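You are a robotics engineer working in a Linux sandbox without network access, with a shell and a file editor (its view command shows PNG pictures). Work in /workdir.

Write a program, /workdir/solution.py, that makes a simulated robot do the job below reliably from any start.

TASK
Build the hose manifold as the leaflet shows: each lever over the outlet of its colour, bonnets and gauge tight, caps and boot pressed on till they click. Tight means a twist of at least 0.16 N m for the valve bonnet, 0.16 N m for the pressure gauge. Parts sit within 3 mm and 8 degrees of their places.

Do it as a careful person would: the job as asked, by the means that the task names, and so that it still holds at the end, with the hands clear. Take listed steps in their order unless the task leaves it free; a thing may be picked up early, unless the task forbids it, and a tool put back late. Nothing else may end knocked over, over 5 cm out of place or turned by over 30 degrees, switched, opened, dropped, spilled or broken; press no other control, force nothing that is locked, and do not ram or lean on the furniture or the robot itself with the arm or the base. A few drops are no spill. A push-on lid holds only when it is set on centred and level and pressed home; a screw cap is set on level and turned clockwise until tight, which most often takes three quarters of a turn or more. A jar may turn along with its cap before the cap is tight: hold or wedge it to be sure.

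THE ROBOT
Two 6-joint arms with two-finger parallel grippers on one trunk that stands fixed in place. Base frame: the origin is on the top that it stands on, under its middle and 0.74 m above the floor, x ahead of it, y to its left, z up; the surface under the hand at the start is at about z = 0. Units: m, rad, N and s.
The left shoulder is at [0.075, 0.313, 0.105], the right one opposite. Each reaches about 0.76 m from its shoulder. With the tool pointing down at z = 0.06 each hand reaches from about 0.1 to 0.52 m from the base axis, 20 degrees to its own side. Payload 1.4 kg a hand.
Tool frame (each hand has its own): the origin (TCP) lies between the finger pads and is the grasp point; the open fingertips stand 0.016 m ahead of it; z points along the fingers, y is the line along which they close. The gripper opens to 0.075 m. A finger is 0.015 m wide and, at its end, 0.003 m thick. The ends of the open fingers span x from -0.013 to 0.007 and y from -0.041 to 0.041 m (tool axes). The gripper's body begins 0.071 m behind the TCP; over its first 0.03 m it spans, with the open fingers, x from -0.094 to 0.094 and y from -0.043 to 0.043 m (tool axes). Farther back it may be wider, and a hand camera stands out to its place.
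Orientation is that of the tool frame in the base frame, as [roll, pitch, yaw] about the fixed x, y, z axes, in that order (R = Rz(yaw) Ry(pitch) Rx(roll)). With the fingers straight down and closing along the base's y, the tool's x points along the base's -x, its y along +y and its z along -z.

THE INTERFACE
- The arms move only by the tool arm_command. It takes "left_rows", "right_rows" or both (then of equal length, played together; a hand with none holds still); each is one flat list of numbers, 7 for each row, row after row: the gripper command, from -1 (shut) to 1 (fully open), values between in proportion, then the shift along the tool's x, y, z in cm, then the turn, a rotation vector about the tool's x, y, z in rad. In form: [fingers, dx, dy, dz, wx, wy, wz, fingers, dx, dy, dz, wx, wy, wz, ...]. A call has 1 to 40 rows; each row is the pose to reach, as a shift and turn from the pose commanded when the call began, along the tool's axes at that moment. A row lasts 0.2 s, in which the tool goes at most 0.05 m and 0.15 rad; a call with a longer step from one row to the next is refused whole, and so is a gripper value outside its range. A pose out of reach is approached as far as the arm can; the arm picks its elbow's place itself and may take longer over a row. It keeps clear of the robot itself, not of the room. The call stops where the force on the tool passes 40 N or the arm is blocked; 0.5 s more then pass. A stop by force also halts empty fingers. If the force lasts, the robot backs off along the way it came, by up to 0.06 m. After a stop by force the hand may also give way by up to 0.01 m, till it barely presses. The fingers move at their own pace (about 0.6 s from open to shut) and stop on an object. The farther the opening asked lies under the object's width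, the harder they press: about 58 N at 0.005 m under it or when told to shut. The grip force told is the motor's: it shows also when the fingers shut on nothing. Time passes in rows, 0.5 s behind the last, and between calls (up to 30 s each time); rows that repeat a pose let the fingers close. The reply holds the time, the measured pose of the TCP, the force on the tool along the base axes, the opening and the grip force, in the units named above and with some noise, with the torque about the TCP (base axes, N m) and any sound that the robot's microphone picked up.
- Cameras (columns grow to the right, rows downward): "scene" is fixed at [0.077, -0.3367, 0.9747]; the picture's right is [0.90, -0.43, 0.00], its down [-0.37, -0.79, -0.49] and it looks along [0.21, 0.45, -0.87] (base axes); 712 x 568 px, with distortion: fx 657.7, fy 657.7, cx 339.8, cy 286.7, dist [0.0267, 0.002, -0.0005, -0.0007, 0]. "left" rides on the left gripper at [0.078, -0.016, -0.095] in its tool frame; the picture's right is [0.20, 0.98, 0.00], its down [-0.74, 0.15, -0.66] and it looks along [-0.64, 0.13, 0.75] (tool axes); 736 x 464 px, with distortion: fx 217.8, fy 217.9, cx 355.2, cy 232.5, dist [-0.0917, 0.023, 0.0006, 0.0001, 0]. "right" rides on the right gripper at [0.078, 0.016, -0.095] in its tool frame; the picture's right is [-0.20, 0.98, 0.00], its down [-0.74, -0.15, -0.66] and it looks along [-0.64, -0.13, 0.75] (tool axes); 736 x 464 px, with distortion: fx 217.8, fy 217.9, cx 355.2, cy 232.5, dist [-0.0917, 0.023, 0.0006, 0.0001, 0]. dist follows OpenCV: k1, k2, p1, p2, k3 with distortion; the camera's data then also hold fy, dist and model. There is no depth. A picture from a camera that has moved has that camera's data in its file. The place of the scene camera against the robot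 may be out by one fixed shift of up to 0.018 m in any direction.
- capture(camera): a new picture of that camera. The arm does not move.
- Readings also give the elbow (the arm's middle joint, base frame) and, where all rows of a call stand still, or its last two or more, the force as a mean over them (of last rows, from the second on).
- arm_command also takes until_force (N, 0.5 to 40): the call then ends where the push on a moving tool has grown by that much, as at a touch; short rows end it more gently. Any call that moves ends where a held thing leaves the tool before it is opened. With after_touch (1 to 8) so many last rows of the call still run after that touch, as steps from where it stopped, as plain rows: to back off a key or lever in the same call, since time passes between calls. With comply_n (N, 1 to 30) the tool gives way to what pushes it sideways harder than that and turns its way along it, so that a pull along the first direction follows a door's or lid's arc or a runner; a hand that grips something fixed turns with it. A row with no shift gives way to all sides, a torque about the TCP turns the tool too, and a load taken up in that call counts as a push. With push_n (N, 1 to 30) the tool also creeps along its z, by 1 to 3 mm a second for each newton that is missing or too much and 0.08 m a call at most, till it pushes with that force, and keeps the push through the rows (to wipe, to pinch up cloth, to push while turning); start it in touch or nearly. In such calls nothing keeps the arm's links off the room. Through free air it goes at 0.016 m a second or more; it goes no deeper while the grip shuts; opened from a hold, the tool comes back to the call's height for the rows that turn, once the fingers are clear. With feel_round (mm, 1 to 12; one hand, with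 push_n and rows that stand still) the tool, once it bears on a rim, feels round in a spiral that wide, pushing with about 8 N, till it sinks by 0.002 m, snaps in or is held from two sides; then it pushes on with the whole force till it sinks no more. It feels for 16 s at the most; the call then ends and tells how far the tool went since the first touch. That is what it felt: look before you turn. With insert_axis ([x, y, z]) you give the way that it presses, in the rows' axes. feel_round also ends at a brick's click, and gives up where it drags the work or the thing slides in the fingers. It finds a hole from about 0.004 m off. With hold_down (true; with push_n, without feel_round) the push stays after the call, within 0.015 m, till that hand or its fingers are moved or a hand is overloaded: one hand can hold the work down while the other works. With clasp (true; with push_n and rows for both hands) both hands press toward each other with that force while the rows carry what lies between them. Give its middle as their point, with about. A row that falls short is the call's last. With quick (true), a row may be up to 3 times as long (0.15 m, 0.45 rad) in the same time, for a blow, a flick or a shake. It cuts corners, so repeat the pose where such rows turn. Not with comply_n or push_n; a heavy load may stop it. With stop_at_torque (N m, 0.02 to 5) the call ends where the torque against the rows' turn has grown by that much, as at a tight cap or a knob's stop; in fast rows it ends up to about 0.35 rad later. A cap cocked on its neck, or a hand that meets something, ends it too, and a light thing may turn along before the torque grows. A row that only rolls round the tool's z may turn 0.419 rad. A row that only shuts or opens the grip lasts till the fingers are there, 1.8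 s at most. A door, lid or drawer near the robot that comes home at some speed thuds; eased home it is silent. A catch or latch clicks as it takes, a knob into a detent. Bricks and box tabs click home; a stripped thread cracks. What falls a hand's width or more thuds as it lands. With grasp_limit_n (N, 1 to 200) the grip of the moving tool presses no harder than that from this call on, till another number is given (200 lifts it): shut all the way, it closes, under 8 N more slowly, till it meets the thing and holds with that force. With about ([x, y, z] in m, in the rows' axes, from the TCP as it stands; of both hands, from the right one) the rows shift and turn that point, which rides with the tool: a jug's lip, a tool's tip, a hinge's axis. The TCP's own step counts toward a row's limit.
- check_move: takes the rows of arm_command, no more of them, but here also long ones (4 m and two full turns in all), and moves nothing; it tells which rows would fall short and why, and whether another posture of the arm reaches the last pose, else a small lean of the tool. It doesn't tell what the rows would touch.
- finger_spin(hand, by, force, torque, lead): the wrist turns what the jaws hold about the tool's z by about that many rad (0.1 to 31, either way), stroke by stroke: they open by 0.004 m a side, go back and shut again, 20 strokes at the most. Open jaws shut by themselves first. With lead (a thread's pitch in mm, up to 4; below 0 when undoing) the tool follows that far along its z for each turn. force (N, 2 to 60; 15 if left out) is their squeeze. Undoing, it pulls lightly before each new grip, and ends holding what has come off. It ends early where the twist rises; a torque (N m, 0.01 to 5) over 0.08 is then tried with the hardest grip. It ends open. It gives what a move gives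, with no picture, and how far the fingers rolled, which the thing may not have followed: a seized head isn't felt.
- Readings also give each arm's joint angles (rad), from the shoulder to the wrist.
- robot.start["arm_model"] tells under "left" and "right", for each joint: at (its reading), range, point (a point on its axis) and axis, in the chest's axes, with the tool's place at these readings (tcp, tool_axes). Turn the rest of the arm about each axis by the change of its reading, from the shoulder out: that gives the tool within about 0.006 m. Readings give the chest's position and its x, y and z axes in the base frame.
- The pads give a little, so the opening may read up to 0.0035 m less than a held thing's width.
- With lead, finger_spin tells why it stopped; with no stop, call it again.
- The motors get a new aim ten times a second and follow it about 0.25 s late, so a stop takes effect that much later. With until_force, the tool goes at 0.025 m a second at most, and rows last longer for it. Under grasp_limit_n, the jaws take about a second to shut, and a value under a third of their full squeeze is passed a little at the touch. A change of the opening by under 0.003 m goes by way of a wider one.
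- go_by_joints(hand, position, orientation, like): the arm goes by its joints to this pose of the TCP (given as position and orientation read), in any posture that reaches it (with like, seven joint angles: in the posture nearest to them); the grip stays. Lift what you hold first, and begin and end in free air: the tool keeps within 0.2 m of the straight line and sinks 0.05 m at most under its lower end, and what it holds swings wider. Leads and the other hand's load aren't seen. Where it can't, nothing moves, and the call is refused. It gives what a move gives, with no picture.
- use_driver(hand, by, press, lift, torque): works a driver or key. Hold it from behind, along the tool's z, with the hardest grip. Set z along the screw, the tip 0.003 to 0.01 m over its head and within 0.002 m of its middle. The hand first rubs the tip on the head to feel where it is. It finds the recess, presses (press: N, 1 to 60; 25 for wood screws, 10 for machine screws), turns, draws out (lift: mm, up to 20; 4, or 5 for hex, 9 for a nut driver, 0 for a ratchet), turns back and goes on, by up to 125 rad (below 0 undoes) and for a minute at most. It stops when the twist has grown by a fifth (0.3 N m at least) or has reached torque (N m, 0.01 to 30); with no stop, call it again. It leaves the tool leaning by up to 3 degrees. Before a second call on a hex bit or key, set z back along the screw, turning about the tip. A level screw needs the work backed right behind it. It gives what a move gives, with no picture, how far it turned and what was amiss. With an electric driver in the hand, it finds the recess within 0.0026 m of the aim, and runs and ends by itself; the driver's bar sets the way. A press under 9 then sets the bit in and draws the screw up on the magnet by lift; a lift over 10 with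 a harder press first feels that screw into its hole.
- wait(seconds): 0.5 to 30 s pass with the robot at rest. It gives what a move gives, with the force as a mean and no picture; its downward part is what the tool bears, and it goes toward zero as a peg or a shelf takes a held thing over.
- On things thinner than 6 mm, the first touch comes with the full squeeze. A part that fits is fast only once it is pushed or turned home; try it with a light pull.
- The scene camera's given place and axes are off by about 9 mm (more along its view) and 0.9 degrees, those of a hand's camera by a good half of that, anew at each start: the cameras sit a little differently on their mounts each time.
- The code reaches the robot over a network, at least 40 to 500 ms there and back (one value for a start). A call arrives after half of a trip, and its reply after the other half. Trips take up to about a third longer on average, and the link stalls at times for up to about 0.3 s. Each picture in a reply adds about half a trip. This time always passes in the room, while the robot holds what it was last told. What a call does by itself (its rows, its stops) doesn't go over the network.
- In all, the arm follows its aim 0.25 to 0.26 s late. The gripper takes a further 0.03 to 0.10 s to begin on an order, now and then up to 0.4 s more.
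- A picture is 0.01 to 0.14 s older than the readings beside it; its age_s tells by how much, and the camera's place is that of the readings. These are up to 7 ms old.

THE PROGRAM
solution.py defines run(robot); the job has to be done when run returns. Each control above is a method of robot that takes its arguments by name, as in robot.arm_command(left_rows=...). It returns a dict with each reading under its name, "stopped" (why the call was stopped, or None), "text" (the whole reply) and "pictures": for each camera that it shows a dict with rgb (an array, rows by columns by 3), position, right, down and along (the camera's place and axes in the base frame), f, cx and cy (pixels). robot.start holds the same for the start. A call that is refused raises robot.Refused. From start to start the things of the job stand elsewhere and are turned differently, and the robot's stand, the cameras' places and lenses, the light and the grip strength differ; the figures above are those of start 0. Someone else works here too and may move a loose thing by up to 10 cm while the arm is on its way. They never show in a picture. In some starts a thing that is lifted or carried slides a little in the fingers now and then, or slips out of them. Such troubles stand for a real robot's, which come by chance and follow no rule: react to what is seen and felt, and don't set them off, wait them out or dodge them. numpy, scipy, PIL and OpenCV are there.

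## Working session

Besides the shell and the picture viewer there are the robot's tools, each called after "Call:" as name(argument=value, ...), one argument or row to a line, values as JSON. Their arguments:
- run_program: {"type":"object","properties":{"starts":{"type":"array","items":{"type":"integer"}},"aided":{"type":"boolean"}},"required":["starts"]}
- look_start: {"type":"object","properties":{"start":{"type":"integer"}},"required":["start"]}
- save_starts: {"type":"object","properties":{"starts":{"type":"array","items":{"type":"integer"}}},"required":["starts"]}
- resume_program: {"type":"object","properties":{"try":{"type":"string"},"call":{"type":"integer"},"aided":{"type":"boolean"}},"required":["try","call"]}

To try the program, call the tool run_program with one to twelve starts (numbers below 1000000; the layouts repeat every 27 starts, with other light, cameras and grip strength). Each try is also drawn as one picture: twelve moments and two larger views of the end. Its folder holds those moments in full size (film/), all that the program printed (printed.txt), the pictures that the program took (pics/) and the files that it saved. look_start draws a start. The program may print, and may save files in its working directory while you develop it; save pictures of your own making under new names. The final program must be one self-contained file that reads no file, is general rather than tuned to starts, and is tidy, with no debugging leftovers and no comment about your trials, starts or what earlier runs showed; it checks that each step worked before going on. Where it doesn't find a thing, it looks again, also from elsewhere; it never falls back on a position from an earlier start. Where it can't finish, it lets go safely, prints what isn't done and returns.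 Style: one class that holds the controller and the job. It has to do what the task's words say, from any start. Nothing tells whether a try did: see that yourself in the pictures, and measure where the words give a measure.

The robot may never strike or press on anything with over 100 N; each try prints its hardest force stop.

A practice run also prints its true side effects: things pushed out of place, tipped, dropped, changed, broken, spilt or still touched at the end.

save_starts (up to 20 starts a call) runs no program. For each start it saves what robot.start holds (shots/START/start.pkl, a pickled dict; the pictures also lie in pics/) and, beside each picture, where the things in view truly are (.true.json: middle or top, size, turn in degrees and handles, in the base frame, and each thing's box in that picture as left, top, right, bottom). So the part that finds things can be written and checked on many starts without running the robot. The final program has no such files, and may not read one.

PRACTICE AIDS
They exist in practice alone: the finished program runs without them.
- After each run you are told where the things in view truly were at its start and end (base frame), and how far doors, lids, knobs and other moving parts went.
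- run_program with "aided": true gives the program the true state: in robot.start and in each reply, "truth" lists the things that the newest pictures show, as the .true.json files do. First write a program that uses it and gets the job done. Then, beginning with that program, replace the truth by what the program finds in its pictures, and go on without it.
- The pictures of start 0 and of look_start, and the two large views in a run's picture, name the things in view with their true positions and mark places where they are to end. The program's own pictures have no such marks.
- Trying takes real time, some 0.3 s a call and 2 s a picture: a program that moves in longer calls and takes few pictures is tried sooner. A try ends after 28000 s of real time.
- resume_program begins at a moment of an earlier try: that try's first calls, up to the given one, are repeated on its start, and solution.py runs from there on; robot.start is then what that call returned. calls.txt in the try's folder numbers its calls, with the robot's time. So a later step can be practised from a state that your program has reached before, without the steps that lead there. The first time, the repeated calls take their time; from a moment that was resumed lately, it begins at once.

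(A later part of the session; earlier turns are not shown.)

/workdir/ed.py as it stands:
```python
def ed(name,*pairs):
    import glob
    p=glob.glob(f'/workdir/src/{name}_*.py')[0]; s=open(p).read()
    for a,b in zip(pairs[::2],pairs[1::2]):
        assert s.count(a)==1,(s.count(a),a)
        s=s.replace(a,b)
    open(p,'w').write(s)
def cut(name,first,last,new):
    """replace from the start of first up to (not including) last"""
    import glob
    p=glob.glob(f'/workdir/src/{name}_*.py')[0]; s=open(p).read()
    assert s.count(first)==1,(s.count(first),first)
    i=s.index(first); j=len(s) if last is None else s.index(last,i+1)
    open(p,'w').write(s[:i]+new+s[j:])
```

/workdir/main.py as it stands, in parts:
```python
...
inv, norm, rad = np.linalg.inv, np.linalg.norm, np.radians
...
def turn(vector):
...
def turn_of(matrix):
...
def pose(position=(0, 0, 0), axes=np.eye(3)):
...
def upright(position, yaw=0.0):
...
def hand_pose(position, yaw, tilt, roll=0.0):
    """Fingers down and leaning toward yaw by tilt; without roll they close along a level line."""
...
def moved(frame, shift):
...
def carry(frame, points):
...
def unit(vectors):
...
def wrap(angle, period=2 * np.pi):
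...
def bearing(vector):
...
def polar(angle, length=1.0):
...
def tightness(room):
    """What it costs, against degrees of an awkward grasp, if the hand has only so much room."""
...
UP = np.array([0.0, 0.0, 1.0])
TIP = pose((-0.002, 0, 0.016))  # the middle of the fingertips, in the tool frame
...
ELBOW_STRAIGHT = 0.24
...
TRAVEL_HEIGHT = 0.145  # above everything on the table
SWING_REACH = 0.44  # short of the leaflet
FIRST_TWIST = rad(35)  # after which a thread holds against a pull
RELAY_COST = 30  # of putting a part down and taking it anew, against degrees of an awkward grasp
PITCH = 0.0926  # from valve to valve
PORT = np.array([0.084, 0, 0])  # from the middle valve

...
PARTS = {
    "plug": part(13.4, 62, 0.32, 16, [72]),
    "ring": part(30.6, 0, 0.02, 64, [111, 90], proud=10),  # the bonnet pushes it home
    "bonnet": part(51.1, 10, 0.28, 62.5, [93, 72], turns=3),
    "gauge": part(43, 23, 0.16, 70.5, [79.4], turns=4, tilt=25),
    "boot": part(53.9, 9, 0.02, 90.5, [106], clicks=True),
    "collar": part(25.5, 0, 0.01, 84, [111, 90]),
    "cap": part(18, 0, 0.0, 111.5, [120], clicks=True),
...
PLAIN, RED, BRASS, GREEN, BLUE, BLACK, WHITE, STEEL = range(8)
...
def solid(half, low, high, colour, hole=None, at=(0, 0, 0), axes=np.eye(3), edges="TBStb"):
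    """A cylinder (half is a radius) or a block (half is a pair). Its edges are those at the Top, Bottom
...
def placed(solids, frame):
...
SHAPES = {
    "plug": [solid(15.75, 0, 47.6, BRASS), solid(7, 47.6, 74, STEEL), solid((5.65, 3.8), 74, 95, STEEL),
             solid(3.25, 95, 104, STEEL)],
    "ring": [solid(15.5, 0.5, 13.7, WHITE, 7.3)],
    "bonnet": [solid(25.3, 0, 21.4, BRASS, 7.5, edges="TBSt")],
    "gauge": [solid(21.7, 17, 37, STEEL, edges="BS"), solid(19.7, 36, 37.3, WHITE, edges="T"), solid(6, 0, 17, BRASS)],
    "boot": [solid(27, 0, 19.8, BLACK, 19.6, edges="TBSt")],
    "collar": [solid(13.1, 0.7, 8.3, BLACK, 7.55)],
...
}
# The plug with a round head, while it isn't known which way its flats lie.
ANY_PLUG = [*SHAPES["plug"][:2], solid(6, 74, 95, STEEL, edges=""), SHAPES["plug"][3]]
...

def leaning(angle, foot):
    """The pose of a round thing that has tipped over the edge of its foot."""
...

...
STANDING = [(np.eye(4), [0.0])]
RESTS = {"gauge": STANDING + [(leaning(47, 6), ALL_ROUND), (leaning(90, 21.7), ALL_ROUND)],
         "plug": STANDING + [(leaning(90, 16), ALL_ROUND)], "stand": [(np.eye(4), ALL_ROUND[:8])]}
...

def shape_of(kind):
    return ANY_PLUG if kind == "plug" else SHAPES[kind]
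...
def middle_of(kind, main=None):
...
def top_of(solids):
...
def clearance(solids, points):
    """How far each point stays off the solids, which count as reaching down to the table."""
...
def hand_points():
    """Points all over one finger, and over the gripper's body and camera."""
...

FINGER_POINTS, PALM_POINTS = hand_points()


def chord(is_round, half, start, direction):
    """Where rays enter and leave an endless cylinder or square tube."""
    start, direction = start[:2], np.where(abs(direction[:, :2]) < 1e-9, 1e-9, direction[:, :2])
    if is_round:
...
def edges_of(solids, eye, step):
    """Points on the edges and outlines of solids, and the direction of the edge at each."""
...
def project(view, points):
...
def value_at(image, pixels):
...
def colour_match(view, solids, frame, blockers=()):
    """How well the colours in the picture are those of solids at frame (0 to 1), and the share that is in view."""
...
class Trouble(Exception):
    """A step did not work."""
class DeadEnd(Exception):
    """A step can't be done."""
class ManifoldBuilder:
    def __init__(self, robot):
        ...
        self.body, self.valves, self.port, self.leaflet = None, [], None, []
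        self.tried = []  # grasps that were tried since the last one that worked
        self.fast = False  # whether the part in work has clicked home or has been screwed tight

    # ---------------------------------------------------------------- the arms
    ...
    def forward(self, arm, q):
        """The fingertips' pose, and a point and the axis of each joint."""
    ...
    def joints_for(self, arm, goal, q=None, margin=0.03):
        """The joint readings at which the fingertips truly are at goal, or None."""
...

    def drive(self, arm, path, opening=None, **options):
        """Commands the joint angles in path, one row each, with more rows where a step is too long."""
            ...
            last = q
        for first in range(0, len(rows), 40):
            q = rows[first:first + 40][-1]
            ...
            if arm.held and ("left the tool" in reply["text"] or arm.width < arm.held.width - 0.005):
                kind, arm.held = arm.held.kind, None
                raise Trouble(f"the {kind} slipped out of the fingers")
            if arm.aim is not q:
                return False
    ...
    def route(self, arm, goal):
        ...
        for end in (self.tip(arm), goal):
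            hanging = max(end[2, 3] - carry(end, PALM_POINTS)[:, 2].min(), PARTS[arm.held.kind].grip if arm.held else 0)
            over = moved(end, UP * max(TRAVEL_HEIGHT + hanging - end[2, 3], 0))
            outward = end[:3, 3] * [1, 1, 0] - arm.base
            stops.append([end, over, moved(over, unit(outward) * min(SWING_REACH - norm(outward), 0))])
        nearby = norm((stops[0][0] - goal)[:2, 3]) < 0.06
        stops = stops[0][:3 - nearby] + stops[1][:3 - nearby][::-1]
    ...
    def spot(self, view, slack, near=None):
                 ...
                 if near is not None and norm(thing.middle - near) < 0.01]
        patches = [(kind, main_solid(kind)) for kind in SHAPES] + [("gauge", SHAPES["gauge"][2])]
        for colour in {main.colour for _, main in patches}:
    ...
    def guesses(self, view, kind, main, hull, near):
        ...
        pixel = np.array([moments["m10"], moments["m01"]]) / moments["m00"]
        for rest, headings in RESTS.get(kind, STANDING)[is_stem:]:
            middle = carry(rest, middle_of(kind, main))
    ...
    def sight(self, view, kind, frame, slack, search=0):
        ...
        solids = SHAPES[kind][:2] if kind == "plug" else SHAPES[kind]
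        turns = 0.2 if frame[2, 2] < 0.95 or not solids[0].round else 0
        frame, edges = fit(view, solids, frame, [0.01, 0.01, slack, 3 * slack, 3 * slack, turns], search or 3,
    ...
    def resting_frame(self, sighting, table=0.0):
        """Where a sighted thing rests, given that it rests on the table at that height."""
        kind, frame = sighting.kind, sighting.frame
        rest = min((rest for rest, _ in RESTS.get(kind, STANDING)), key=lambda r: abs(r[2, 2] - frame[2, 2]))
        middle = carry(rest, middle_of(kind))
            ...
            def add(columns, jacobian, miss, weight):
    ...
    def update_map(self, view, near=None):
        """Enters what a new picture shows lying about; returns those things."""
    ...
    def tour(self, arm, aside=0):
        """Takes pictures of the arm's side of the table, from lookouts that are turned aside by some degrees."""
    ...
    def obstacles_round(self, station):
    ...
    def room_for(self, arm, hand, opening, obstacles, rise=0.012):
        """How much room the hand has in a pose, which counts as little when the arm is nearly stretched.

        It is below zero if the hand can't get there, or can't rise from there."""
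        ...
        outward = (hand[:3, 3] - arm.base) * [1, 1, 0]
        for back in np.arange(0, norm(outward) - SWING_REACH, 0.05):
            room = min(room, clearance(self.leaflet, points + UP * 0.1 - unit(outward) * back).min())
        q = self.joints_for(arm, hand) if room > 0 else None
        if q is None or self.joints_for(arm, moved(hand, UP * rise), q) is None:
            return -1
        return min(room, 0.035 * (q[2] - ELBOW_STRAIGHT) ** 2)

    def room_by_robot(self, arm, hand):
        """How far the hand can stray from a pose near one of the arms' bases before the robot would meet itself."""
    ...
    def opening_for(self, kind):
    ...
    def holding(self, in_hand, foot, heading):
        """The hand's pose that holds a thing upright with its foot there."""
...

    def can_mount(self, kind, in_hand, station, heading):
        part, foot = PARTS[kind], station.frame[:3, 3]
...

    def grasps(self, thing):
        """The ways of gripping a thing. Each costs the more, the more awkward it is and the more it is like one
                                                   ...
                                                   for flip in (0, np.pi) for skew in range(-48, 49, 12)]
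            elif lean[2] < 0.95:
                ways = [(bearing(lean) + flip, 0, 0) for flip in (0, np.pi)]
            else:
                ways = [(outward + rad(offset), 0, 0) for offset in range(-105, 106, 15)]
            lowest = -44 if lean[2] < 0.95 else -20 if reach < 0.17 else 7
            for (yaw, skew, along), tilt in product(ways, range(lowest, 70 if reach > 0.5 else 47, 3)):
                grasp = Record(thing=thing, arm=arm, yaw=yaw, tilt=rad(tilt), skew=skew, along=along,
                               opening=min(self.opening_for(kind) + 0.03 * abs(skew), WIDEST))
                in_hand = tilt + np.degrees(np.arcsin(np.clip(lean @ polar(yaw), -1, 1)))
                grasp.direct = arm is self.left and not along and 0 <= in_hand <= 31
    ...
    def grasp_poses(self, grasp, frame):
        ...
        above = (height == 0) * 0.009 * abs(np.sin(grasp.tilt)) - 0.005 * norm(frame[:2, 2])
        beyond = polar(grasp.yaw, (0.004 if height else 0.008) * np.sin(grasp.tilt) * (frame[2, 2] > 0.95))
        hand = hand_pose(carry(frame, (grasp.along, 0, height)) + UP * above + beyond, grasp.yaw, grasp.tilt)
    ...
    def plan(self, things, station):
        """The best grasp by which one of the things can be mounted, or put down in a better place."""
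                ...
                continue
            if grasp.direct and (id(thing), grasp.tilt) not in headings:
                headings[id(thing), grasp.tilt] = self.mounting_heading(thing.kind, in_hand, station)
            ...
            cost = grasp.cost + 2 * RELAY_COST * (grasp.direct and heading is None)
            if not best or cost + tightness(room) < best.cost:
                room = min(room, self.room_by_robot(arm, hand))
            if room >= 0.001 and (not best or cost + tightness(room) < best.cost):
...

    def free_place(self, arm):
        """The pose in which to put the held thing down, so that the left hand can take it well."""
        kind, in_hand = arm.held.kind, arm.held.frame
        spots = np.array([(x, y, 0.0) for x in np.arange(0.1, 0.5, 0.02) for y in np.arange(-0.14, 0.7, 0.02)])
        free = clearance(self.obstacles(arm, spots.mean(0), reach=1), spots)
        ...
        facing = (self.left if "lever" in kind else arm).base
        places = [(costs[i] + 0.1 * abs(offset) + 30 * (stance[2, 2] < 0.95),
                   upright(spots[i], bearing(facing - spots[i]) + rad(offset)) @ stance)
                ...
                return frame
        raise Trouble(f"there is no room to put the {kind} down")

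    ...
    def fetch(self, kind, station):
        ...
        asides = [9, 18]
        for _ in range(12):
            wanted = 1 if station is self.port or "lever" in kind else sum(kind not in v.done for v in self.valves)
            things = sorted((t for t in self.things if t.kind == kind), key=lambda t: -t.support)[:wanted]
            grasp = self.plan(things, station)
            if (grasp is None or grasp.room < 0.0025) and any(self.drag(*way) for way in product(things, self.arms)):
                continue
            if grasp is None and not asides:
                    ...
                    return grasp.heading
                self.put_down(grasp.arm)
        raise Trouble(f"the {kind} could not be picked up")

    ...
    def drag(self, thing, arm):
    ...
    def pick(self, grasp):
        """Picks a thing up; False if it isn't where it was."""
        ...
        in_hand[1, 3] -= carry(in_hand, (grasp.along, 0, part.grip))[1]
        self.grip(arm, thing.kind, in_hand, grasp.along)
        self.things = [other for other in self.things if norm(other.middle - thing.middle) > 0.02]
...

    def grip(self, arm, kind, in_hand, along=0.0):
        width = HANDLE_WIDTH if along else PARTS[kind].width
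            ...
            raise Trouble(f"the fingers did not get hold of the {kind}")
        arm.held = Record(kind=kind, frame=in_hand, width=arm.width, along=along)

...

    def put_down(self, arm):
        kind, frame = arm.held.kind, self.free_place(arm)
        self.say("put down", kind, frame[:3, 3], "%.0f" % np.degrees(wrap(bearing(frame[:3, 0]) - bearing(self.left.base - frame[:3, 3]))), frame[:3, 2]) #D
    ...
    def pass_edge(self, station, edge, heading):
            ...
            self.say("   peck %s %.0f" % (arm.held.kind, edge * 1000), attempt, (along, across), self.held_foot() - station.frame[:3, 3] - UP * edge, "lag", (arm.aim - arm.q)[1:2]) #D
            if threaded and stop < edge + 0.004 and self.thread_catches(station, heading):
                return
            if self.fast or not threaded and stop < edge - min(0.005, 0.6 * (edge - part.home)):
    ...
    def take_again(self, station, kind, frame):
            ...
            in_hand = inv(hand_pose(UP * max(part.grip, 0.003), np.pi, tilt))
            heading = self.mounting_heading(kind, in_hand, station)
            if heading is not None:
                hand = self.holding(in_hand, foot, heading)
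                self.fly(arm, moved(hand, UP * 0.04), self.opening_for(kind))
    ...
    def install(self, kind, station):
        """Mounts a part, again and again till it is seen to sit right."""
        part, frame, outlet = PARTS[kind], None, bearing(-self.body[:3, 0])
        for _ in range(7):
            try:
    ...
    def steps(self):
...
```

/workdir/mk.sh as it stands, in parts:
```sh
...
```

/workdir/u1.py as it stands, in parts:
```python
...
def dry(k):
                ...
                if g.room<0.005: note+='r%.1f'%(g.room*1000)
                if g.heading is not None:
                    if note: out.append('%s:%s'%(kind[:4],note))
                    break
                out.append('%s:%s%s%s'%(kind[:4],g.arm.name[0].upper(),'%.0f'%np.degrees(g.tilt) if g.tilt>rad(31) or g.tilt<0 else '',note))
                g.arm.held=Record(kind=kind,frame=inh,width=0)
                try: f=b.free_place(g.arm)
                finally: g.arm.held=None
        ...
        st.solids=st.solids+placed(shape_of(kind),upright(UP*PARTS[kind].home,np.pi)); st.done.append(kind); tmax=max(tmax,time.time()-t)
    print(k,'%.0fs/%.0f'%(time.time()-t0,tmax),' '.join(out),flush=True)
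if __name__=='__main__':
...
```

```bash
cd /workdir; cp -r src old/src_038; python3 - <<'E'
from ed import *
ed('a','SWING_REACH = 0.44  # short of the leaflet','SWING_REACH = 0.2, 0.44  # clear of the arm\'s own base, and short of the leaflet',
 'PITCH = 0.0926','PITCH = 0.095','PORT = np.array([0.084, 0, 0])','PORT = np.array([0.083, 0, 0])',
 '"collar": part(25.5, 0, 0.01, 84, [111, 90]),','"collar": part(25.5, 0, 0.01, 84, [111], proud=4),')
cut('b','def leaning(angle, foot):','def shape_of(kind):','''def tipped(kind, angle):
    """The pose of a round thing that rests on the table, tipped over by angle."""
    sin, cos = abs(np.sin(rad(angle))), np.cos(rad(angle))
    height = max(s.half * sin - z * cos for s in SHAPES[kind] if s.round for z in (s.low, s.high))
    return pose(UP * height, turn([0, rad(angle), 0]))


def rests(kind):
    """The ways in which a thing may rest, each with the headings that look different."""
    headings = rad(np.arange(0, 360, 12))
    return [(np.eye(4), headings[:8 if kind == "stand" else 1]),
            *((tipped(kind, angle), headings[:1 if angle == 180 else None]) for angle in TIPPED.get(kind, ()))]


def stances(kind, frame):
    """The ways of putting down a thing that lay at frame: upright, or at least more so than it was."""
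    poses = [tipped(kind, side * angle) for angle in TIPPED.get(kind, ()) for side in (1, -1)]
    return [np.eye(4), *(stance for stance in poses if stance[2, 2] > frame[2, 2] + 0.1)]


''')
ed('b','# The plug with a round head,','TIPPED = {"gauge": (47, 90, 180), "plug": (90,), "bonnet": (90, 180)}  # angles at which these stay lying\n# The plug with a round head,',
 'solid(25.3, 0, 21.4, BRASS, 7.5, edges="TBSt")]','solid(25.3, 0, 21.4, BRASS, 7.5, edges="TBSt")]')
ed('c','''        self.tried = []  # grasps that were tried since the last one that worked
''','''        self.tried = []  # grasps that were tried since the last one that worked
        self.unsteady = {"gauge", "plug"}  # what may have fallen over
''',
'''                kind, arm.held = arm.held.kind, None
''','''                kind, arm.held = arm.held.kind, None
                self.unsteady.add(kind)
''')
cut('c','    def drive(self, arm, path','        for first in range(0, len(rows), 40):','''    def short_steps(self, arm, first, last):
        """Joint angles from first to last, in steps that a row can make."""
        step = inv(self.forward(arm, first)[0] @ inv(TIP)) @ self.forward(arm, last)[0] @ inv(TIP)
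        count = int(max(norm(step[:3, 3]) / 0.045, norm(turn_of(step[:3, :3])) / 0.138)) + 1
        between = np.linspace(first, last, count + 1)
        return [last] if count == 1 else [q for ends in zip(between, between[1:]) for q in self.short_steps(arm, *ends)]

    def drive(self, arm, path, opening=None, **options):
        """Commands the joint angles in path; False if the arm is stopped."""
        if opening is not None:
            arm.opening = opening
        path = [arm.aim, *np.clip(path, *(arm.limits + [[0.003], [-0.003]]))]
        rows = [q for ends in zip(path, path[1:]) for q in self.short_steps(arm, *ends)]
''')
ed('c','''            over = moved(end, UP * max(TRAVEL_HEIGHT + hanging - end[2, 3], 0))
            outward = end[:3, 3] * [1, 1, 0] - arm.base
            stops.append([end, over, moved(over, unit(outward) * min(SWING_REACH - norm(outward), 0))])
''','''            outward, reach = unit(end[:3, 3] * [1, 1, 0] - arm.base), norm((end[:3, 3] - arm.base)[:2])
            low, high = (moved(end, UP * max(TRAVEL_HEIGHT + more - end[2, 3], 0)) for more in (0, hanging))
            stops.append([end, low if reach < SWING_REACH[0] else high,
                          moved(high, outward * (np.clip(reach, *SWING_REACH) - reach))])
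''')
ed('d','for rest, headings in RESTS.get(kind, STANDING)[is_stem:]:','for rest, headings in rests(kind)[is_stem:None if kind in self.unsteady else 1]:',
 'turns = 0.2 if frame[2, 2] < 0.95 or','turns = 0.2 if abs(frame[2, 2]) < 0.95 or',
 'min((rest for rest, _ in RESTS.get(kind, STANDING)), key','min((rest for rest, _ in rests(kind)), key')
ed('e','''        """How much room the hand has in a pose, which counts as little when the arm is nearly stretched.
''','''        """How much room the hand has in a pose. It counts as little when the arm is nearly stretched or the wrist is
        near its stop, since the hand then steers badly.
''','norm(outward) - SWING_REACH, 0.05)','norm(outward) - SWING_REACH[1], 0.05)',
'''        if q is None or self.joints_for(arm, moved(hand, UP * rise), q) is None:
            return -1
        return min(room, 0.035 * (q[2] - ELBOW_STRAIGHT) ** 2)
''','''        q = None if q is None else self.joints_for(arm, moved(hand, UP * rise), q)
        return -1 if q is None else min(room, 0.035 * (q[2] - ELBOW_STRAIGHT) ** 2, 0.1 * (arm.limits[1, 3] - q[3]))
''')
cut('e','    def can_mount(','    def grasps(','''    def mounting_room(self, kind, in_hand, station, heading):
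        part, obstacles = PARTS[kind], self.obstacles_round(station)
        low = max(part.home, 0.075 - part.grip)
        hands = [self.holding(in_hand, station.frame[:3, 3] + UP * low, heading - twist)
                 for twist in {0, FIRST_TWIST * bool(part.turns)}]
        return min(self.room_for(self.left, hand, self.opening_for(kind), obstacles, top_of(station.solids) + 0.007 - low)
                   for hand in hands)

    def mounting_heading(self, kind, in_hand, station):
        """Which way a part, held like this, should point as it is mounted, and the hand's room then."""
        inward = bearing(self.left.base - station.frame[:3, 3]) + FIRST_TWIST / 2 * bool(PARTS[kind].turns)
        ways = []
        for heading in [station.heading] if "lever" in kind else inward + rad([0, 12, -12, 24, -24, 36, -36]):
            ways.append((heading, self.mounting_room(kind, in_hand, station, heading)))
            if ways[-1][1] > AMPLE_ROOM:
                break
        return max(ways, key=lambda way: way[1])

    def lever_heading(self, kind, valve):
        """The way nearest to its outlet in which a lever can be set on."""
        outlet, inward = bearing(-self.body[:3, 0]), bearing(self.left.base - valve.frame[:3, 3])
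        in_hand = inv(hand_pose(UP * 0.003, np.pi, rad(28)))
        for room, heading in product((AMPLE_ROOM, LEAST_ROOM), outlet + np.sign(wrap(inward - outlet)) * rad(np.arange(0, 66, 8))):
            if abs(wrap(heading - inward)) < rad(62) and self.mounting_room(kind, in_hand, valve, heading) > room:
                return heading
        raise DeadEnd(f"the {valve.name} valve is out of reach")

''')
ed('a','PITCH = 0.095','AMPLE_ROOM, LEAST_ROOM = 0.008, 0.004  # for the hand as it mounts a part\nPITCH = 0.095')
ed('e','            elif lean[2] < 0.95:\n','            elif abs(lean[2]) < 0.95:\n',
 'lowest = -44 if lean[2] < 0.95','lowest = -50 if lean[2] < 0.95',
 'range(lowest, 70 if reach > 0.5 else 47, 3)','range(lowest, 70 if reach > 0.5 else 53, 3)',
 'np.degrees(np.arcsin(np.clip(lean @ polar(yaw), -1, 1)))','np.degrees(np.arctan2(lean @ polar(yaw), lean[2]))',
 '* (frame[2, 2] > 0.95))','* (abs(frame[2, 2]) > 0.95))')
cut('e','            if grasp.direct and (id(thing), grasp.tilt) not in headings:','            if not best or cost + tightness(room) < best.cost:\n                room','''            key = id(thing), grasp.tilt
            if grasp.direct and key not in headings:
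                headings[key] = self.mounting_heading(thing.kind, in_hand, station)
            if grasp.direct and headings[key][1] > LEAST_ROOM:
                heading, cost = headings[key][0], grasp.cost + 4000 * max(AMPLE_ROOM - headings[key][1], 0)
            else:
                heading, cost = None, grasp.cost + 2 * RELAY_COST * grasp.direct
                over_table = max(palm_height(stance @ inv(in_hand)) for stance in stances(thing.kind, thing.frame))
                if over_table < 0:
                    continue
                room = min(room, over_table + 0.004)
''')
ed('b','FINGER_POINTS, PALM_POINTS = hand_points()\n','''FINGER_POINTS, PALM_POINTS = hand_points()


def palm_height(hand):
    return carry(hand, PALM_POINTS)[:, 2].min()
''')
ed('c','carry(end, PALM_POINTS)[:, 2].min()','palm_height(end)')
cut('e','    def free_place(self, arm):','        spots = np.array','''    def free_place(self, arm, lay, station):
        """The pose in which to put down the held thing, which lay like that, so that the left hand can take it well."""
        kind, in_hand = arm.held.kind, arm.held.frame
''')
cut('e','        places = [(costs[i]','        raise Trouble(f"there is no room','''        ways = [stance for stance in stances(kind, lay) if palm_height(stance @ inv(in_hand)) > -0.006]
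        places = [(costs[i] + 0.1 * abs(offset) + 30 * (stance[2, 2] < 0.95),
                   upright(spots[i], bearing(facing - spots[i]) + rad(offset)) @ stance)
                  for i in np.argsort(costs)[:60] for offset in range(-180, 180, 15) for stance in ways]
        for _, frame in sorted(places, key=lambda place: place[0]):
            spot, hand = frame[:3, 3], moved(frame, UP * 0.006) @ inv(in_hand)
            obstacles, points = self.obstacles(arm, spot), edges_of(placed(SHAPES[kind], frame), spot + UP, 0.01)[0]
            if (clearance(obstacles, points).min() > 0.012 and self.room_for(arm, hand, self.opening_for(kind), obstacles) > 0.004
                    and self.room_by_robot(arm, hand) > 0.004):
                again = frame[2, 2] > 0.95 or self.plan([Record(kind=kind, frame=frame, middle=carry(frame, middle_of(kind)))], station)
                if again is True or again and again.arm is self.left and again.room > 0.004:
                    return frame
''')
ed('e','                self.put_down(grasp.arm)\n','                self.put_down(grasp.arm, grasp.thing.frame, station)\n',
 '''    def put_down(self, arm):
        kind, frame = arm.held.kind, self.free_place(arm)''','''    def put_down(self, arm, lay=np.eye(4), station=None):
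        kind, frame = arm.held.kind, self.free_place(arm, lay, station)''',
 '''        for _ in range(12):
            wanted''','''        for attempt in range(12):
            wanted''',
 '''            if (grasp is None or grasp.room < 0.0025) and any(self.drag(*way) for way in product(things, self.arms)):
''','''            awkward = grasp and attempt < 4 and (grasp.room < 0.0025 or grasp.tilt > rad(35) and not PARTS[kind].grip)
            if (grasp is None or awkward) and any(self.drag(*way) for way in product(things, self.arms)):
''',
'''            heading = self.mounting_heading(kind, in_hand, station)
            if heading is not None:
''','''            heading, room = self.mounting_heading(kind, in_hand, station)
            if room > (AMPLE_ROOM if tilt < rad(28) else LEAST_ROOM):
''',
'''            if threaded and stop < edge + 0.004 and self.thread_catches(station, heading):
''','''            if norm((self.held_foot() - goal)[:2]) > 0.006:
                continue
            if threaded and stop < edge + 0.004 and self.thread_catches(station, heading):
''')
E
sh mk.sh; sed -i 's/b.free_place(g.arm)/b.free_place(g.arm,g.thing.frame,st)/' u1.py; cat t7.py | head -30
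```

```text
"""offline surveys -> v/sv_K.pkl"""
from off import *
NM={'gland ring':'ring','valve bonnet':'bonnet','spacer collar':'collar','stem cap':'cap','valve plug':'plug'}
RUN={k:'12.%d'%k for k in (0,1,2,3,4,5,6,7,10,11,15,19)}; RUN.update({k:'33.%d'%k for k in (8,9,12,13,14,16,17,18,20,21,22,23)}); RUN.update({k:'34.%d'%k for k in (24,25,26)}); RUN.update({k:'31.%d'%k for k in (0,1,2,3,5,6)})
def views(k):
    L=pickle.load(open(rundir(RUN[k])+'/log.pkl','rb')); C=[i for i,x in enumerate(L) if x[0]=='capture'][:22 if RUN[k][:2]=='12' else 23]
    d=rundir(RUN[k]); F=sorted(glob.glob(d+'/pics/*.png'),key=lambda f:int(os.path.basename(f).split('_')[0])); F=[f for f in F if not os.path.basename(f).startswith('000_')]
    for i,f in zip(C,F): list(L[i][2]['pictures'].values())[0]['file']=f
    b=ManifoldBuilder(Fake(L)); b.L=L; b.say=b.show=lambda *a:0
    return b,[view(b,i) for i in C]
def survey(k,say=False):
    b,V=views(k)
    b.say=lambda *a: print(k,*a,end=' ') if a[0]=='leaflet' else 0
    b.park=lambda a:0; b.tour=lambda a,s=0:[v for v in V if v.arm is a]; b.survey(); return b,V
def save(b,k):
    for v in b.shots: v.image=v.colours=v.open=None
    pickle.dump({n:v for n,v in b.__dict__.items() if n not in('robot','L','say','show','park','tour','reply')},open(f'/workdir/v/sv_{k}.pkl','wb'))
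def loaded(k):
    b=ManifoldBuilder.__new__(ManifoldBuilder); b.__dict__.update(pickle.load(open(f'/workdir/v/sv_{k}.pkl','rb'))); b.say=b.show=lambda *a:0; return b
if __name__=='__main__':
  for k in map(int,sys.argv[1:]):
    t=time.time(); b,V=survey(k); T=b.things
    tr={(NM[x['name']],*x['centre'][:2]) for v in V for x in v.truth or [] if x['name'] in NM}
    E=[norm(min((t.middle[:2]-x[1:] for t in T if t.kind==x[0]),key=norm,default=1)) for x in tr]
    print('%.0fs'%(time.time()-t),'err',(np.sort(E)*1000).round(1)[[len(E)//2,-2,-1]],' | '.join(k[:3]+' '+' '.join('%.1f%s'%(t.support,'L%.0f'%np.degrees(np.arccos(t.frame[2,2])) if t.frame[2,2]<.9 else '') for t in T if t.kind==k) for k in SHAPES if k not in('seat','port')),flush=True)
    save(b,k)
```

```bash
cd /workdir; python3 - <<'E'
from ed import *
ed('e','''    def free_place(self, arm, lay, station):
        """The pose in which to put down the held thing, which lay like that, so that the left hand can take it well."""
''','''    def free_place(self, arm):
        """The pose in which to put the held thing down, so that the left hand can take it well."""
''','for stance in stances(kind, lay) if','for stance in stances(kind, arm.held.lay) if',
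'''                again = frame[2, 2] > 0.95 or self.plan([Record(kind=kind, frame=frame, middle=carry(frame, middle_of(kind)))], station)
                if again is True or again and again.arm is self.left and again.room > 0.004:
                    return frame
''','''                if frame[2, 2] > 0.95:
                    return frame
                again = self.plan([Record(kind=kind, frame=frame, middle=carry(frame, middle_of(kind)))], self.station)
                if again and again.arm is self.left and again.room > 0.004:
                    return frame
''','self.put_down(grasp.arm, grasp.thing.frame, station)','self.put_down(grasp.arm)',
'''    def put_down(self, arm, lay=np.eye(4), station=None):
        kind, frame = arm.held.kind, self.free_place(arm, lay, station)''','''    def put_down(self, arm):
        kind, frame = arm.held.kind, self.free_place(arm)''',
'self.grip(arm, thing.kind, in_hand, grasp.along)','self.grip(arm, thing.kind, in_hand, grasp.along, thing.frame)',
'def grip(self, arm, kind, in_hand, along=0.0):','def grip(self, arm, kind, in_hand, along=0.0, lay=np.eye(4)):',
'width=arm.width, along=along)','width=arm.width, along=along, lay=lay)',
'''        part, frame, outlet = PARTS[kind], None, bearing(-self.body[:3, 0])
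''','''        part, frame, outlet, self.station = PARTS[kind], None, bearing(-self.body[:3, 0]), station
''',
'''            if norm((self.held_foot() - goal)[:2]) > 0.006:
                continue
''','''            if not self.fast and norm((self.held_foot() - goal)[:2]) > 0.006:
                continue
''')
ed('c','''        self.fast = False  # whether''','''        self.station = None  # the one in work
        self.fast = False  # whether''')
E
sh mk.sh; python3 - <<'E'
s=open('/workdir/u1.py').read()
s=s.replace('b.free_place(g.arm,g.thing.frame,st)','b.free_place(g.arm)').replace('frame=inh,width=0','frame=inh,width=0,lay=g.thing.frame').replace("        t=time.time()\n","        t=time.time(); b.station=st\n")
s=s.replace("                if g.heading is not None:\n","                if g.heading is not None:\n                    mr=b.mounting_heading(kind,inh,st)[1]\n                    if mr<0.008: note+='m%.1f'%(mr*1000)\n                    tl.append(np.degrees(g.tilt))\n").replace("out=[];","out=[]; tl=[];").replace("' '.join(out),flush","'t%.0f'%np.mean(tl),' '.join(out),flush")
open('/workdir/u1.py','w').write(s)
E
export OMP_NUM_THREADS=1 OPENBLAS_NUM_THREADS=1; (python3 u1.py 0 1 2 3 4 5 6 7 8 9 10 11 12 > v/d1.txt 2>&1 & python3 u1.py 13 14 15 16 17 18 19 20 21 22 23 24 25 26 > v/d2.txt 2>&1; wait); cat v/d1.txt v/d2.txt
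```

```text
0 8s/2 t13 plug:m7.6 plug:L37 coll:R coll:R blue:R yell:R cap:R
1 7s/1 t13 plug:L49 coll:R yell:R gree:R cap:R cap:R
2 4s/1 t11 bonn:m7.7 bonn:L43 boot:m7.3 coll:R blue:R yell:R gree:R
3 10s/3 t14 ring:r4.0 coll:R blue:L blue:m7.7 yell:R37 gree:R cap:R cap:R
4 7s/3 t12 plug:L49 plug:NONE(0/1) bonn:L46r2.2 gree:L blue:R
5 10s/3 t14 gaug:R gaug:L boot:m7.9 coll:R coll:R43 blue:R yell:R gree:L cap:r1.5
6 12s/3 t16 plug:L55 ring:NONE(1/1) gree:h40 yell:h32 yell:L blue:h32 cap:R
7 7s/3 t11 ring:NONE(0/1) bonn:NONE(1/1) coll:R40 coll:NONE(1/1) yell:R
8 2s/1 t12 bonn:r3.7 blue:R yell:R
9 6s/1 t13 blue:R yell:R gree:R cap:R cap:R
10 11s/2 t18 bonn:m7.5 bonn:m7.3 bonn:r5.0 blue:h-64 blue:NONE(0/1) yell:h-48 yell:R gree:h-48 gree:R
11 8s/3 t13 blue:L gree:R yell:R cap:R
12 4s/1 t14 plug:L40 blue:R yell:R cap:R
13 4s/1 t16 coll:r4.9 blue:R yell:R cap:R34
14 4s/1 t12 plug:L40 ring:m7.8 ring:L40 coll:m7.8 blue:R yell:R gree:R cap:m7.8 cap:R
15 5s/2 t16 bonn:L46r1.5 gree:L43
16 2s/0 t13 blue:m7.8 yell:R gree:R
17 5s/1 t14 coll:R blue:R yell:R cap:R
18 11s/1 t16 bonn:L40 coll:R coll:R blue:R yell:m7.6 gree:R cap:R cap:R
19 9s/1 t18 plug:L46 ring:m7.9 coll:m7.9 blue:R cap:m7.9
20 6s/2 t15 ring:r3.3 ring:r2.3 coll:r2.3 gree:L blue:R yell:R
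21 9s/3 t13 coll:R coll:R blue:L yell:R gree:R cap:R cap:R
22 4s/1 t12 bonn:NONE(1/1) boot:m7.8 coll:R gree:R yell:R
23 5s/1 t14 plug:L49 coll:r4.3 blue:R yell:NONE(1/1) gree:R
24 7s/2 t16 plug:NONE(0/1) gree:R
25 8s/1 t15 coll:R blue:R yell:R cap:R cap:r1.9
26 10s/2 t13 bonn:L43 coll:R coll:R blue:R34 yell:R cap:R
```

```bash
cd /workdir; export OMP_NUM_THREADS=1 OPENBLAS_NUM_THREADS=1; cat > w2.py <<'E'
from u9 import *
b=state('38.87','bonnet_blue'); b.unsteady={'gauge','plug'}
ims=[]
for i in [i for i in caps(b) if 798<=i<=950][:40]:
    v=view(b,i)
    S=[s for s in b.spot(v,0.004,np.array([0.06,0.116,0.02])) if s.kind=='gauge' or norm(b.resting_frame(s)[:2,3]-[0.054,0.116])<0.03]
    if S or value_at(v.open,project(v,np.array([[0.054,0.116,0.02]])))[0]: print(i,[(s.kind,'%.0f'%np.degrees(np.arccos(s.frame[2,2])),'%.2f'%s.score,(b.resting_frame(s)[:2,3]*1000).round(0).tolist()) for s in S],'d %.2f'%norm(v.pose[:3,3]-[0.054,0.116,0.02]))
    if i in (801,803,805,809,849,930,933,847):
        f=S[0].frame if S else upright((0.054,0.116,0))@tipped('gauge',180); px=project(v,f[:3,3]); r=int(8/norm(v.pose[:3,3]-f[:3,3])); roi=(px[0]-r,px[1]-r,2*r,2*r)
        ims.append(draw(v,[(SHAPES['gauge'],f)],170/r,roi)); 
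mont(ims,cols=4)
E
python3 w2.py
```

```text
798 [('gauge', '0', '0.73', [122.0, 122.0])] d 0.20
801 [] d 0.13
803 [('gauge', '180', '0.65', [57.0, 114.0])] d 0.19
805 [('gauge', '180', '0.67', [58.0, 114.0])] d 0.18
809 [('gauge', '180', '0.90', [57.0, 113.0])] d 0.23
847 [] d 0.21
849 [] d 0.20
874 [('gauge', '180', '0.60', [58.0, 114.0]), ('ring', '0', '0.22', [56.0, 105.0])] d 0.21
901 [] d 0.21
903 [] d 0.19
905 [('gauge', '180', '0.88', [57.0, 113.0]), ('gauge', '90', '0.36', [50.0, 119.0])] d 0.23
926 [] d 0.21
928 [('gauge', '180', '0.57', [57.0, 113.0])] d 0.19
930 [('gauge', '180', '0.92', [57.0, 113.0])] d 0.23
933 [] d 0.15
935 [] d 0.21
937 [] d 0.19
939 [('gauge', '180', '0.88', [57.0, 113.0]), ('gauge', '90', '0.39', [48.0, 109.0])] d 0.23
942 [] d 0.15
```

View /workdir/v/a.png

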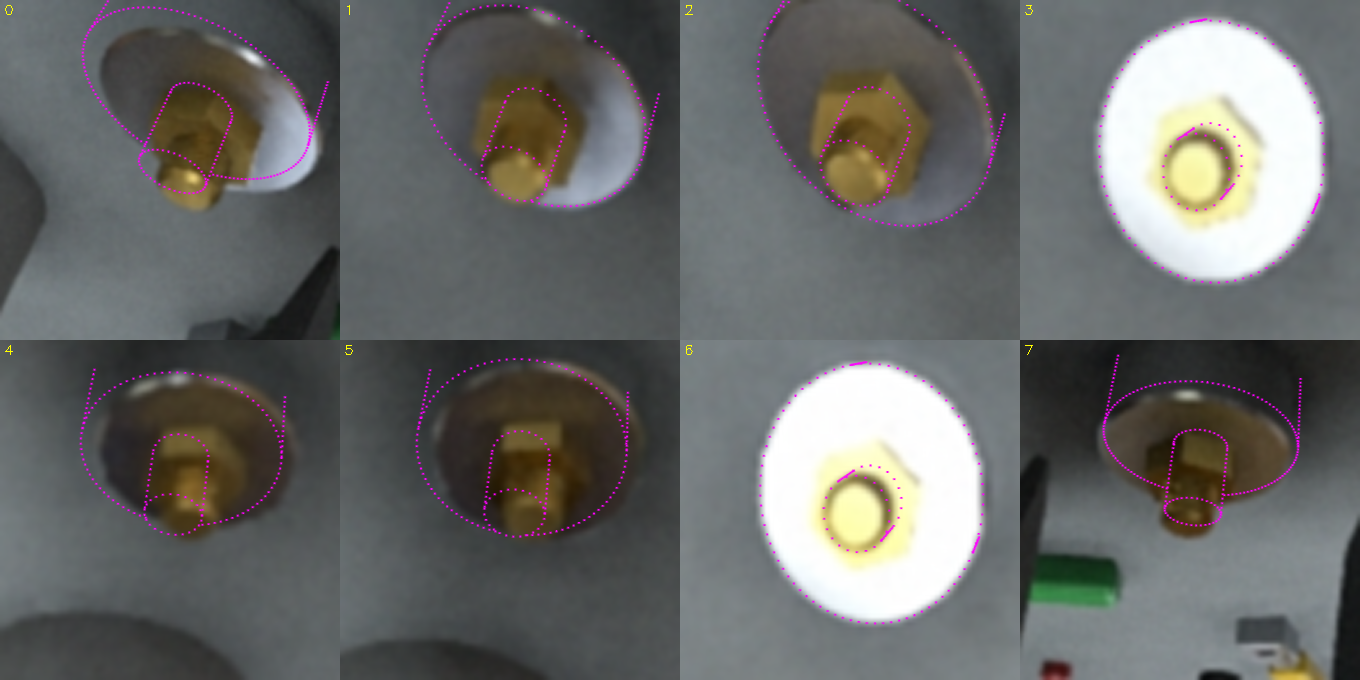

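```bash
cd /workdir; export OMP_NUM_THREADS=1 OPENBLAS_NUM_THREADS=1; python3 - <<'E'
from ed import *
ed('b','solid(19.7, 36, 37.3, WHITE, edges="T"), solid(6, 0, 17, BRASS)],','solid(19.7, 36, 37.3, WHITE, edges="T"),\n              solid(10, 8.5, 17, BRASS, edges=""), solid(6, 0, 8.5, BRASS, edges="BS")],',
 '# The plug with a round head,','GAUGE_STEM = solid(8.5, 0, 17, BRASS)  # thread and nut as one\n# The plug with a round head,')
ed('d','("gauge", SHAPES["gauge"][2])','("gauge", GAUGE_STEM)')
E
sh mk.sh; python3 w2.py; sed -i "s/^ims=\[\]/ims=[]; t=b.enter_thing('gauge',upright((0.057,0.1135,0))@tipped('gauge',180),1)/; s/np.array(\[0.06,0.116,0.02\])/t.middle/" w2.py; python3 w2.py | cut -c1-80
cat > w3.py <<'E'
from u9 import *
for run,tag,I in (('38.86','bonnet_green',(488,490,492,495,512,514)),('36.61','bonnet_green',(271,273)),('38.91','bonnet_blue',(608,610)),('38.98','bonnet_blue',(598,601))):
    b=state(run,'survey'); b.unsteady={'gauge'}; t=max((t for t in b.things if t.kind=='gauge'),key=lambda t:t.support)
    for i in I:
        if i not in caps(b): continue
        v=view(b,i); print(run,i,[('%.0f'%np.degrees(np.arccos(s.frame[2,2])),'%.2f'%s.score) for s in b.spot(v,0.004,t.middle if i<500 or run!='38.86' else np.array([.2867,-.0842,.03])) if s.kind=='gauge'])
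E
python3 w3.py
```

```text
798 [('gauge', '0', '0.73', [122.0, 122.0])] d 0.20
801 [] d 0.13
803 [('gauge', '180', '0.73', [57.0, 114.0])] d 0.19
805 [('gauge', '180', '0.74', [58.0, 114.0])] d 0.18
809 [('gauge', '180', '0.87', [56.0, 114.0])] d 0.23
847 [] d 0.21
849 [] d 0.20
874 [('gauge', '180', '0.68', [58.0, 114.0]), ('ring', '0', '0.22', [56.0, 105.0])] d 0.21
901 [] d 0.21
903 [] d 0.19
905 [('gauge', '180', '0.92', [57.0, 113.0])] d 0.23
926 [] d 0.21
928 [('gauge', '180', '0.61', [57.0, 113.0])] d 0.19
930 [('gauge', '180', '0.86', [57.0, 113.0])] d 0.23
933 [] d 0.15
935 [] d 0.21
937 [('gauge', '180', '0.63', [58.0, 114.0])] d 0.19
939 [('gauge', '180', '0.90', [57.0, 113.0])] d 0.23
942 [] d 0.15
798 [('gauge', '0', '0.73', [122.0, 122.0])] d 0.20
801 [('gauge', '180', '0.67', [58.0, 113.0])] d 0.13
803 [('gauge', '180', '0.73', [57.0, 114.0])] d 0.19
805 [('gauge', '180', '0.74', [58.0, 114.0])] d 0.18
809 [('gauge', '180', '0.87', [56.0, 114.0])] d 0.23
847 [('gauge', '180', '0.59', [57.0, 114.0])] d 0.21
849 [('gauge', '180', '0.63', [57.0, 115.0])] d 0.20
874 [('gauge', '180', '0.69', [58.0, 114.0]), ('ring', '0', '0.22', [56.0, 105.0
901 [('gauge', '180', '0.65', [58.0, 114.0])] d 0.21
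903 [('gauge', '180', '0.48', [58.0, 114.0])] d 0.19
905 [('gauge', '180', '0.92', [57.0, 113.0])] d 0.23
926 [('gauge', '180', '0.73', [57.0, 114.0])] d 0.21
928 [('gauge', '180', '0.62', [57.0, 113.0])] d 0.19
930 [('gauge', '180', '0.87', [57.0, 113.0])] d 0.23
933 [('gauge', '180', '0.67', [57.0, 113.0])] d 0.15
935 [('gauge', '180', '0.62', [57.0, 113.0])] d 0.21
937 [('gauge', '180', '0.63', [58.0, 114.0])] d 0.19
939 [('gauge', '180', '0.90', [57.0, 113.0])] d 0.23
942 [('gauge', '180', '0.65', [58.0, 113.0])] d 0.15
38.86 490 [('90', '0.37')]
38.86 492 [('90', '0.73')]
38.86 495 [('89', '0.67')]
38.86 512 [('47', '0.65')]
38.86 514 [('47', '0.65')]
36.61 271 [('47', '0.68')]
36.61 273 [('47', '0.73')]
38.91 608 [('1', '0.69')]
38.91 610 []
38.98 598 [('1', '0.68')]
38.98 601 []
```

```bash
cd /workdir; export OMP_NUM_THREADS=1 OPENBLAS_NUM_THREADS=1; cat > w3.py <<'E'
from u9 import *
ims=[]
for run,tag,I in (('38.91','bonnet_blue',(610,)),('38.98','bonnet_blue',(601,)),('38.93','bonnet_blue',(574,)),('38.89','bonnet_blue',(652,))):
    b=state(run,tag); b.unsteady={'gauge'}; t=max((t for t in b.things if t.kind=='gauge'),key=lambda t:t.support)
    for i in I:
        v=view(b,i); S=SHAPES['gauge']
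        f,e=fit(v,S,t.frame,[0.01,0.01,0.004,0.012,0.012,0],6,pivot=middle_of('gauge')); print(run,e,colour_match(v,S,f),(f-t.frame)[:3,3]*1000)
        px=project(v,t.middle); r=60; roi=(px[0]-r,px[1]-r-15,2*r,2*r)
        ims.append(draw(v,[(S,f)],170/r,roi))
mont(ims,cols=4)
E
python3 w3.py
```

```text
38.91 0.39951992 (np.float64(0.17355486905457682), np.float64(1.0)) [ 0.084   2.1069 -0.1512]
38.98 0.32475695 (np.float64(0.15345561742548314), np.float64(1.0)) [ 0.2212  0.9267 -0.2762]
38.93 0.5347825 (np.float64(0.5721550302363936), np.float64(1.0)) [0.6847 1.5961 0.7985]
38.89 0.5282997 (np.float64(0.11968782391317603), np.float64(1.0)) [ 2.1738 -0.4119 -1.6569]
```

View /workdir/v/a.png

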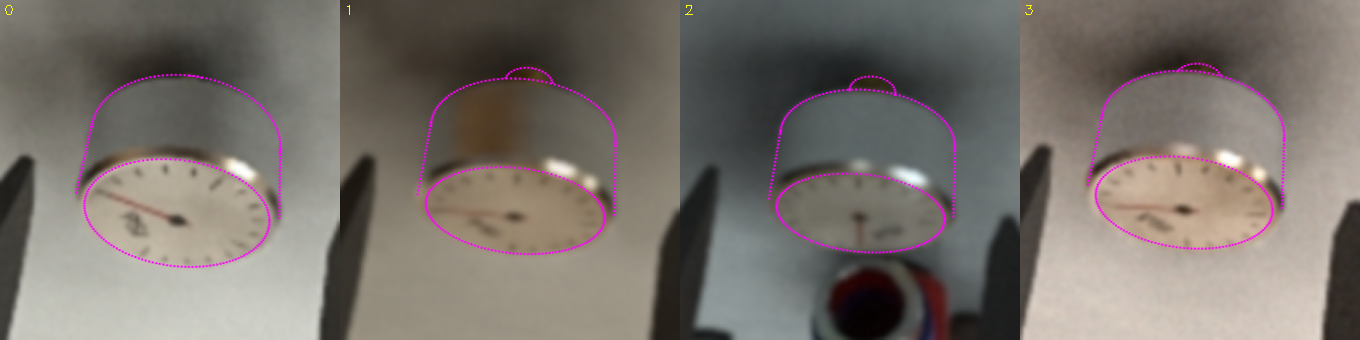

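```bash
cd /workdir; cat >> rec.py <<'E'
def tipping(robot,**kw):
    """tips parts over on purpose, then mounts just those"""
    import main
    B=main.ManifoldBuilder; plan,drag,steps,install,stances=B.plan,B.drag,B.steps,B.install,main.stances; others=[]
    ok=lambda t: all(np.linalg.norm(t.middle-o)>0.015 for o in others)
    B.plan=lambda b,T,st: plan(b,[t for t in T if ok(t)],st)
    B.drag=lambda b,t,a: ok(t) and drag(b,t,a)
    B.steps=lambda b:[(k,s) for k,s in steps(b) if k in('plug','ring','bonnet') and s is b.valves[1] or k=='gauge']
    def inst(b,kind,st):
        if kind!='ring':
            b.station=st; b.unsteady.add(kind); T=sorted((t for t in b.things if t.kind==kind and t.support>0.7),key=lambda t:abs(np.linalg.norm(t.middle-b.left.base)-0.33))
            others[:]=[t.middle for t in T[1:]]; b.mounting_heading=lambda *a:(0,-1)
            for angle in (90,180)[:1 if kind=='plug' else 2]:
                main.stances=lambda k,f:[main.tipped(k,s*angle) for s in (1,-1)]
                for _ in range(3):
                    try:
                        g=b.plan([max((t for t in b.things if t.kind==kind and ok(t)),key=lambda t:t.support)],st)
                        if g is None: b.say('no grasp to tip'); break
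                        if b.pick(g): b.put_down(g.arm); break
                    except main.Trouble as e: b.say('TROUBLE tipping',e); break
            main.stances=stances; del b.mounting_heading
            b.things=[t for t in b.things if t.kind!=kind or not ok(t)]; b.say('-- tipped')
            for v in b.tour(b.left,9):
                S=[t for t in b.update_map(v) if t.kind==kind and ok(t)]
                if S: b.say('   seen',*['%s %.0f %.2f'%((t.middle*1000).round(),np.degrees(np.arccos(t.frame[2,2])),t.sightings[-1].score) for t in S])
                if any(t.support>1.2 for t in S): break
            b.truth(kind)
        install(b,kind,st)
    B.install=inst; whole(robot,**kw)
E
cat > solution.py <<'E'
import sys; sys.path.insert(0,'/workdir')
from main import *
import rec
def run(robot): rec.tipping(robot, troubles=4, seconds=1700, limit=1200)
E
```

```text
(no output)
```

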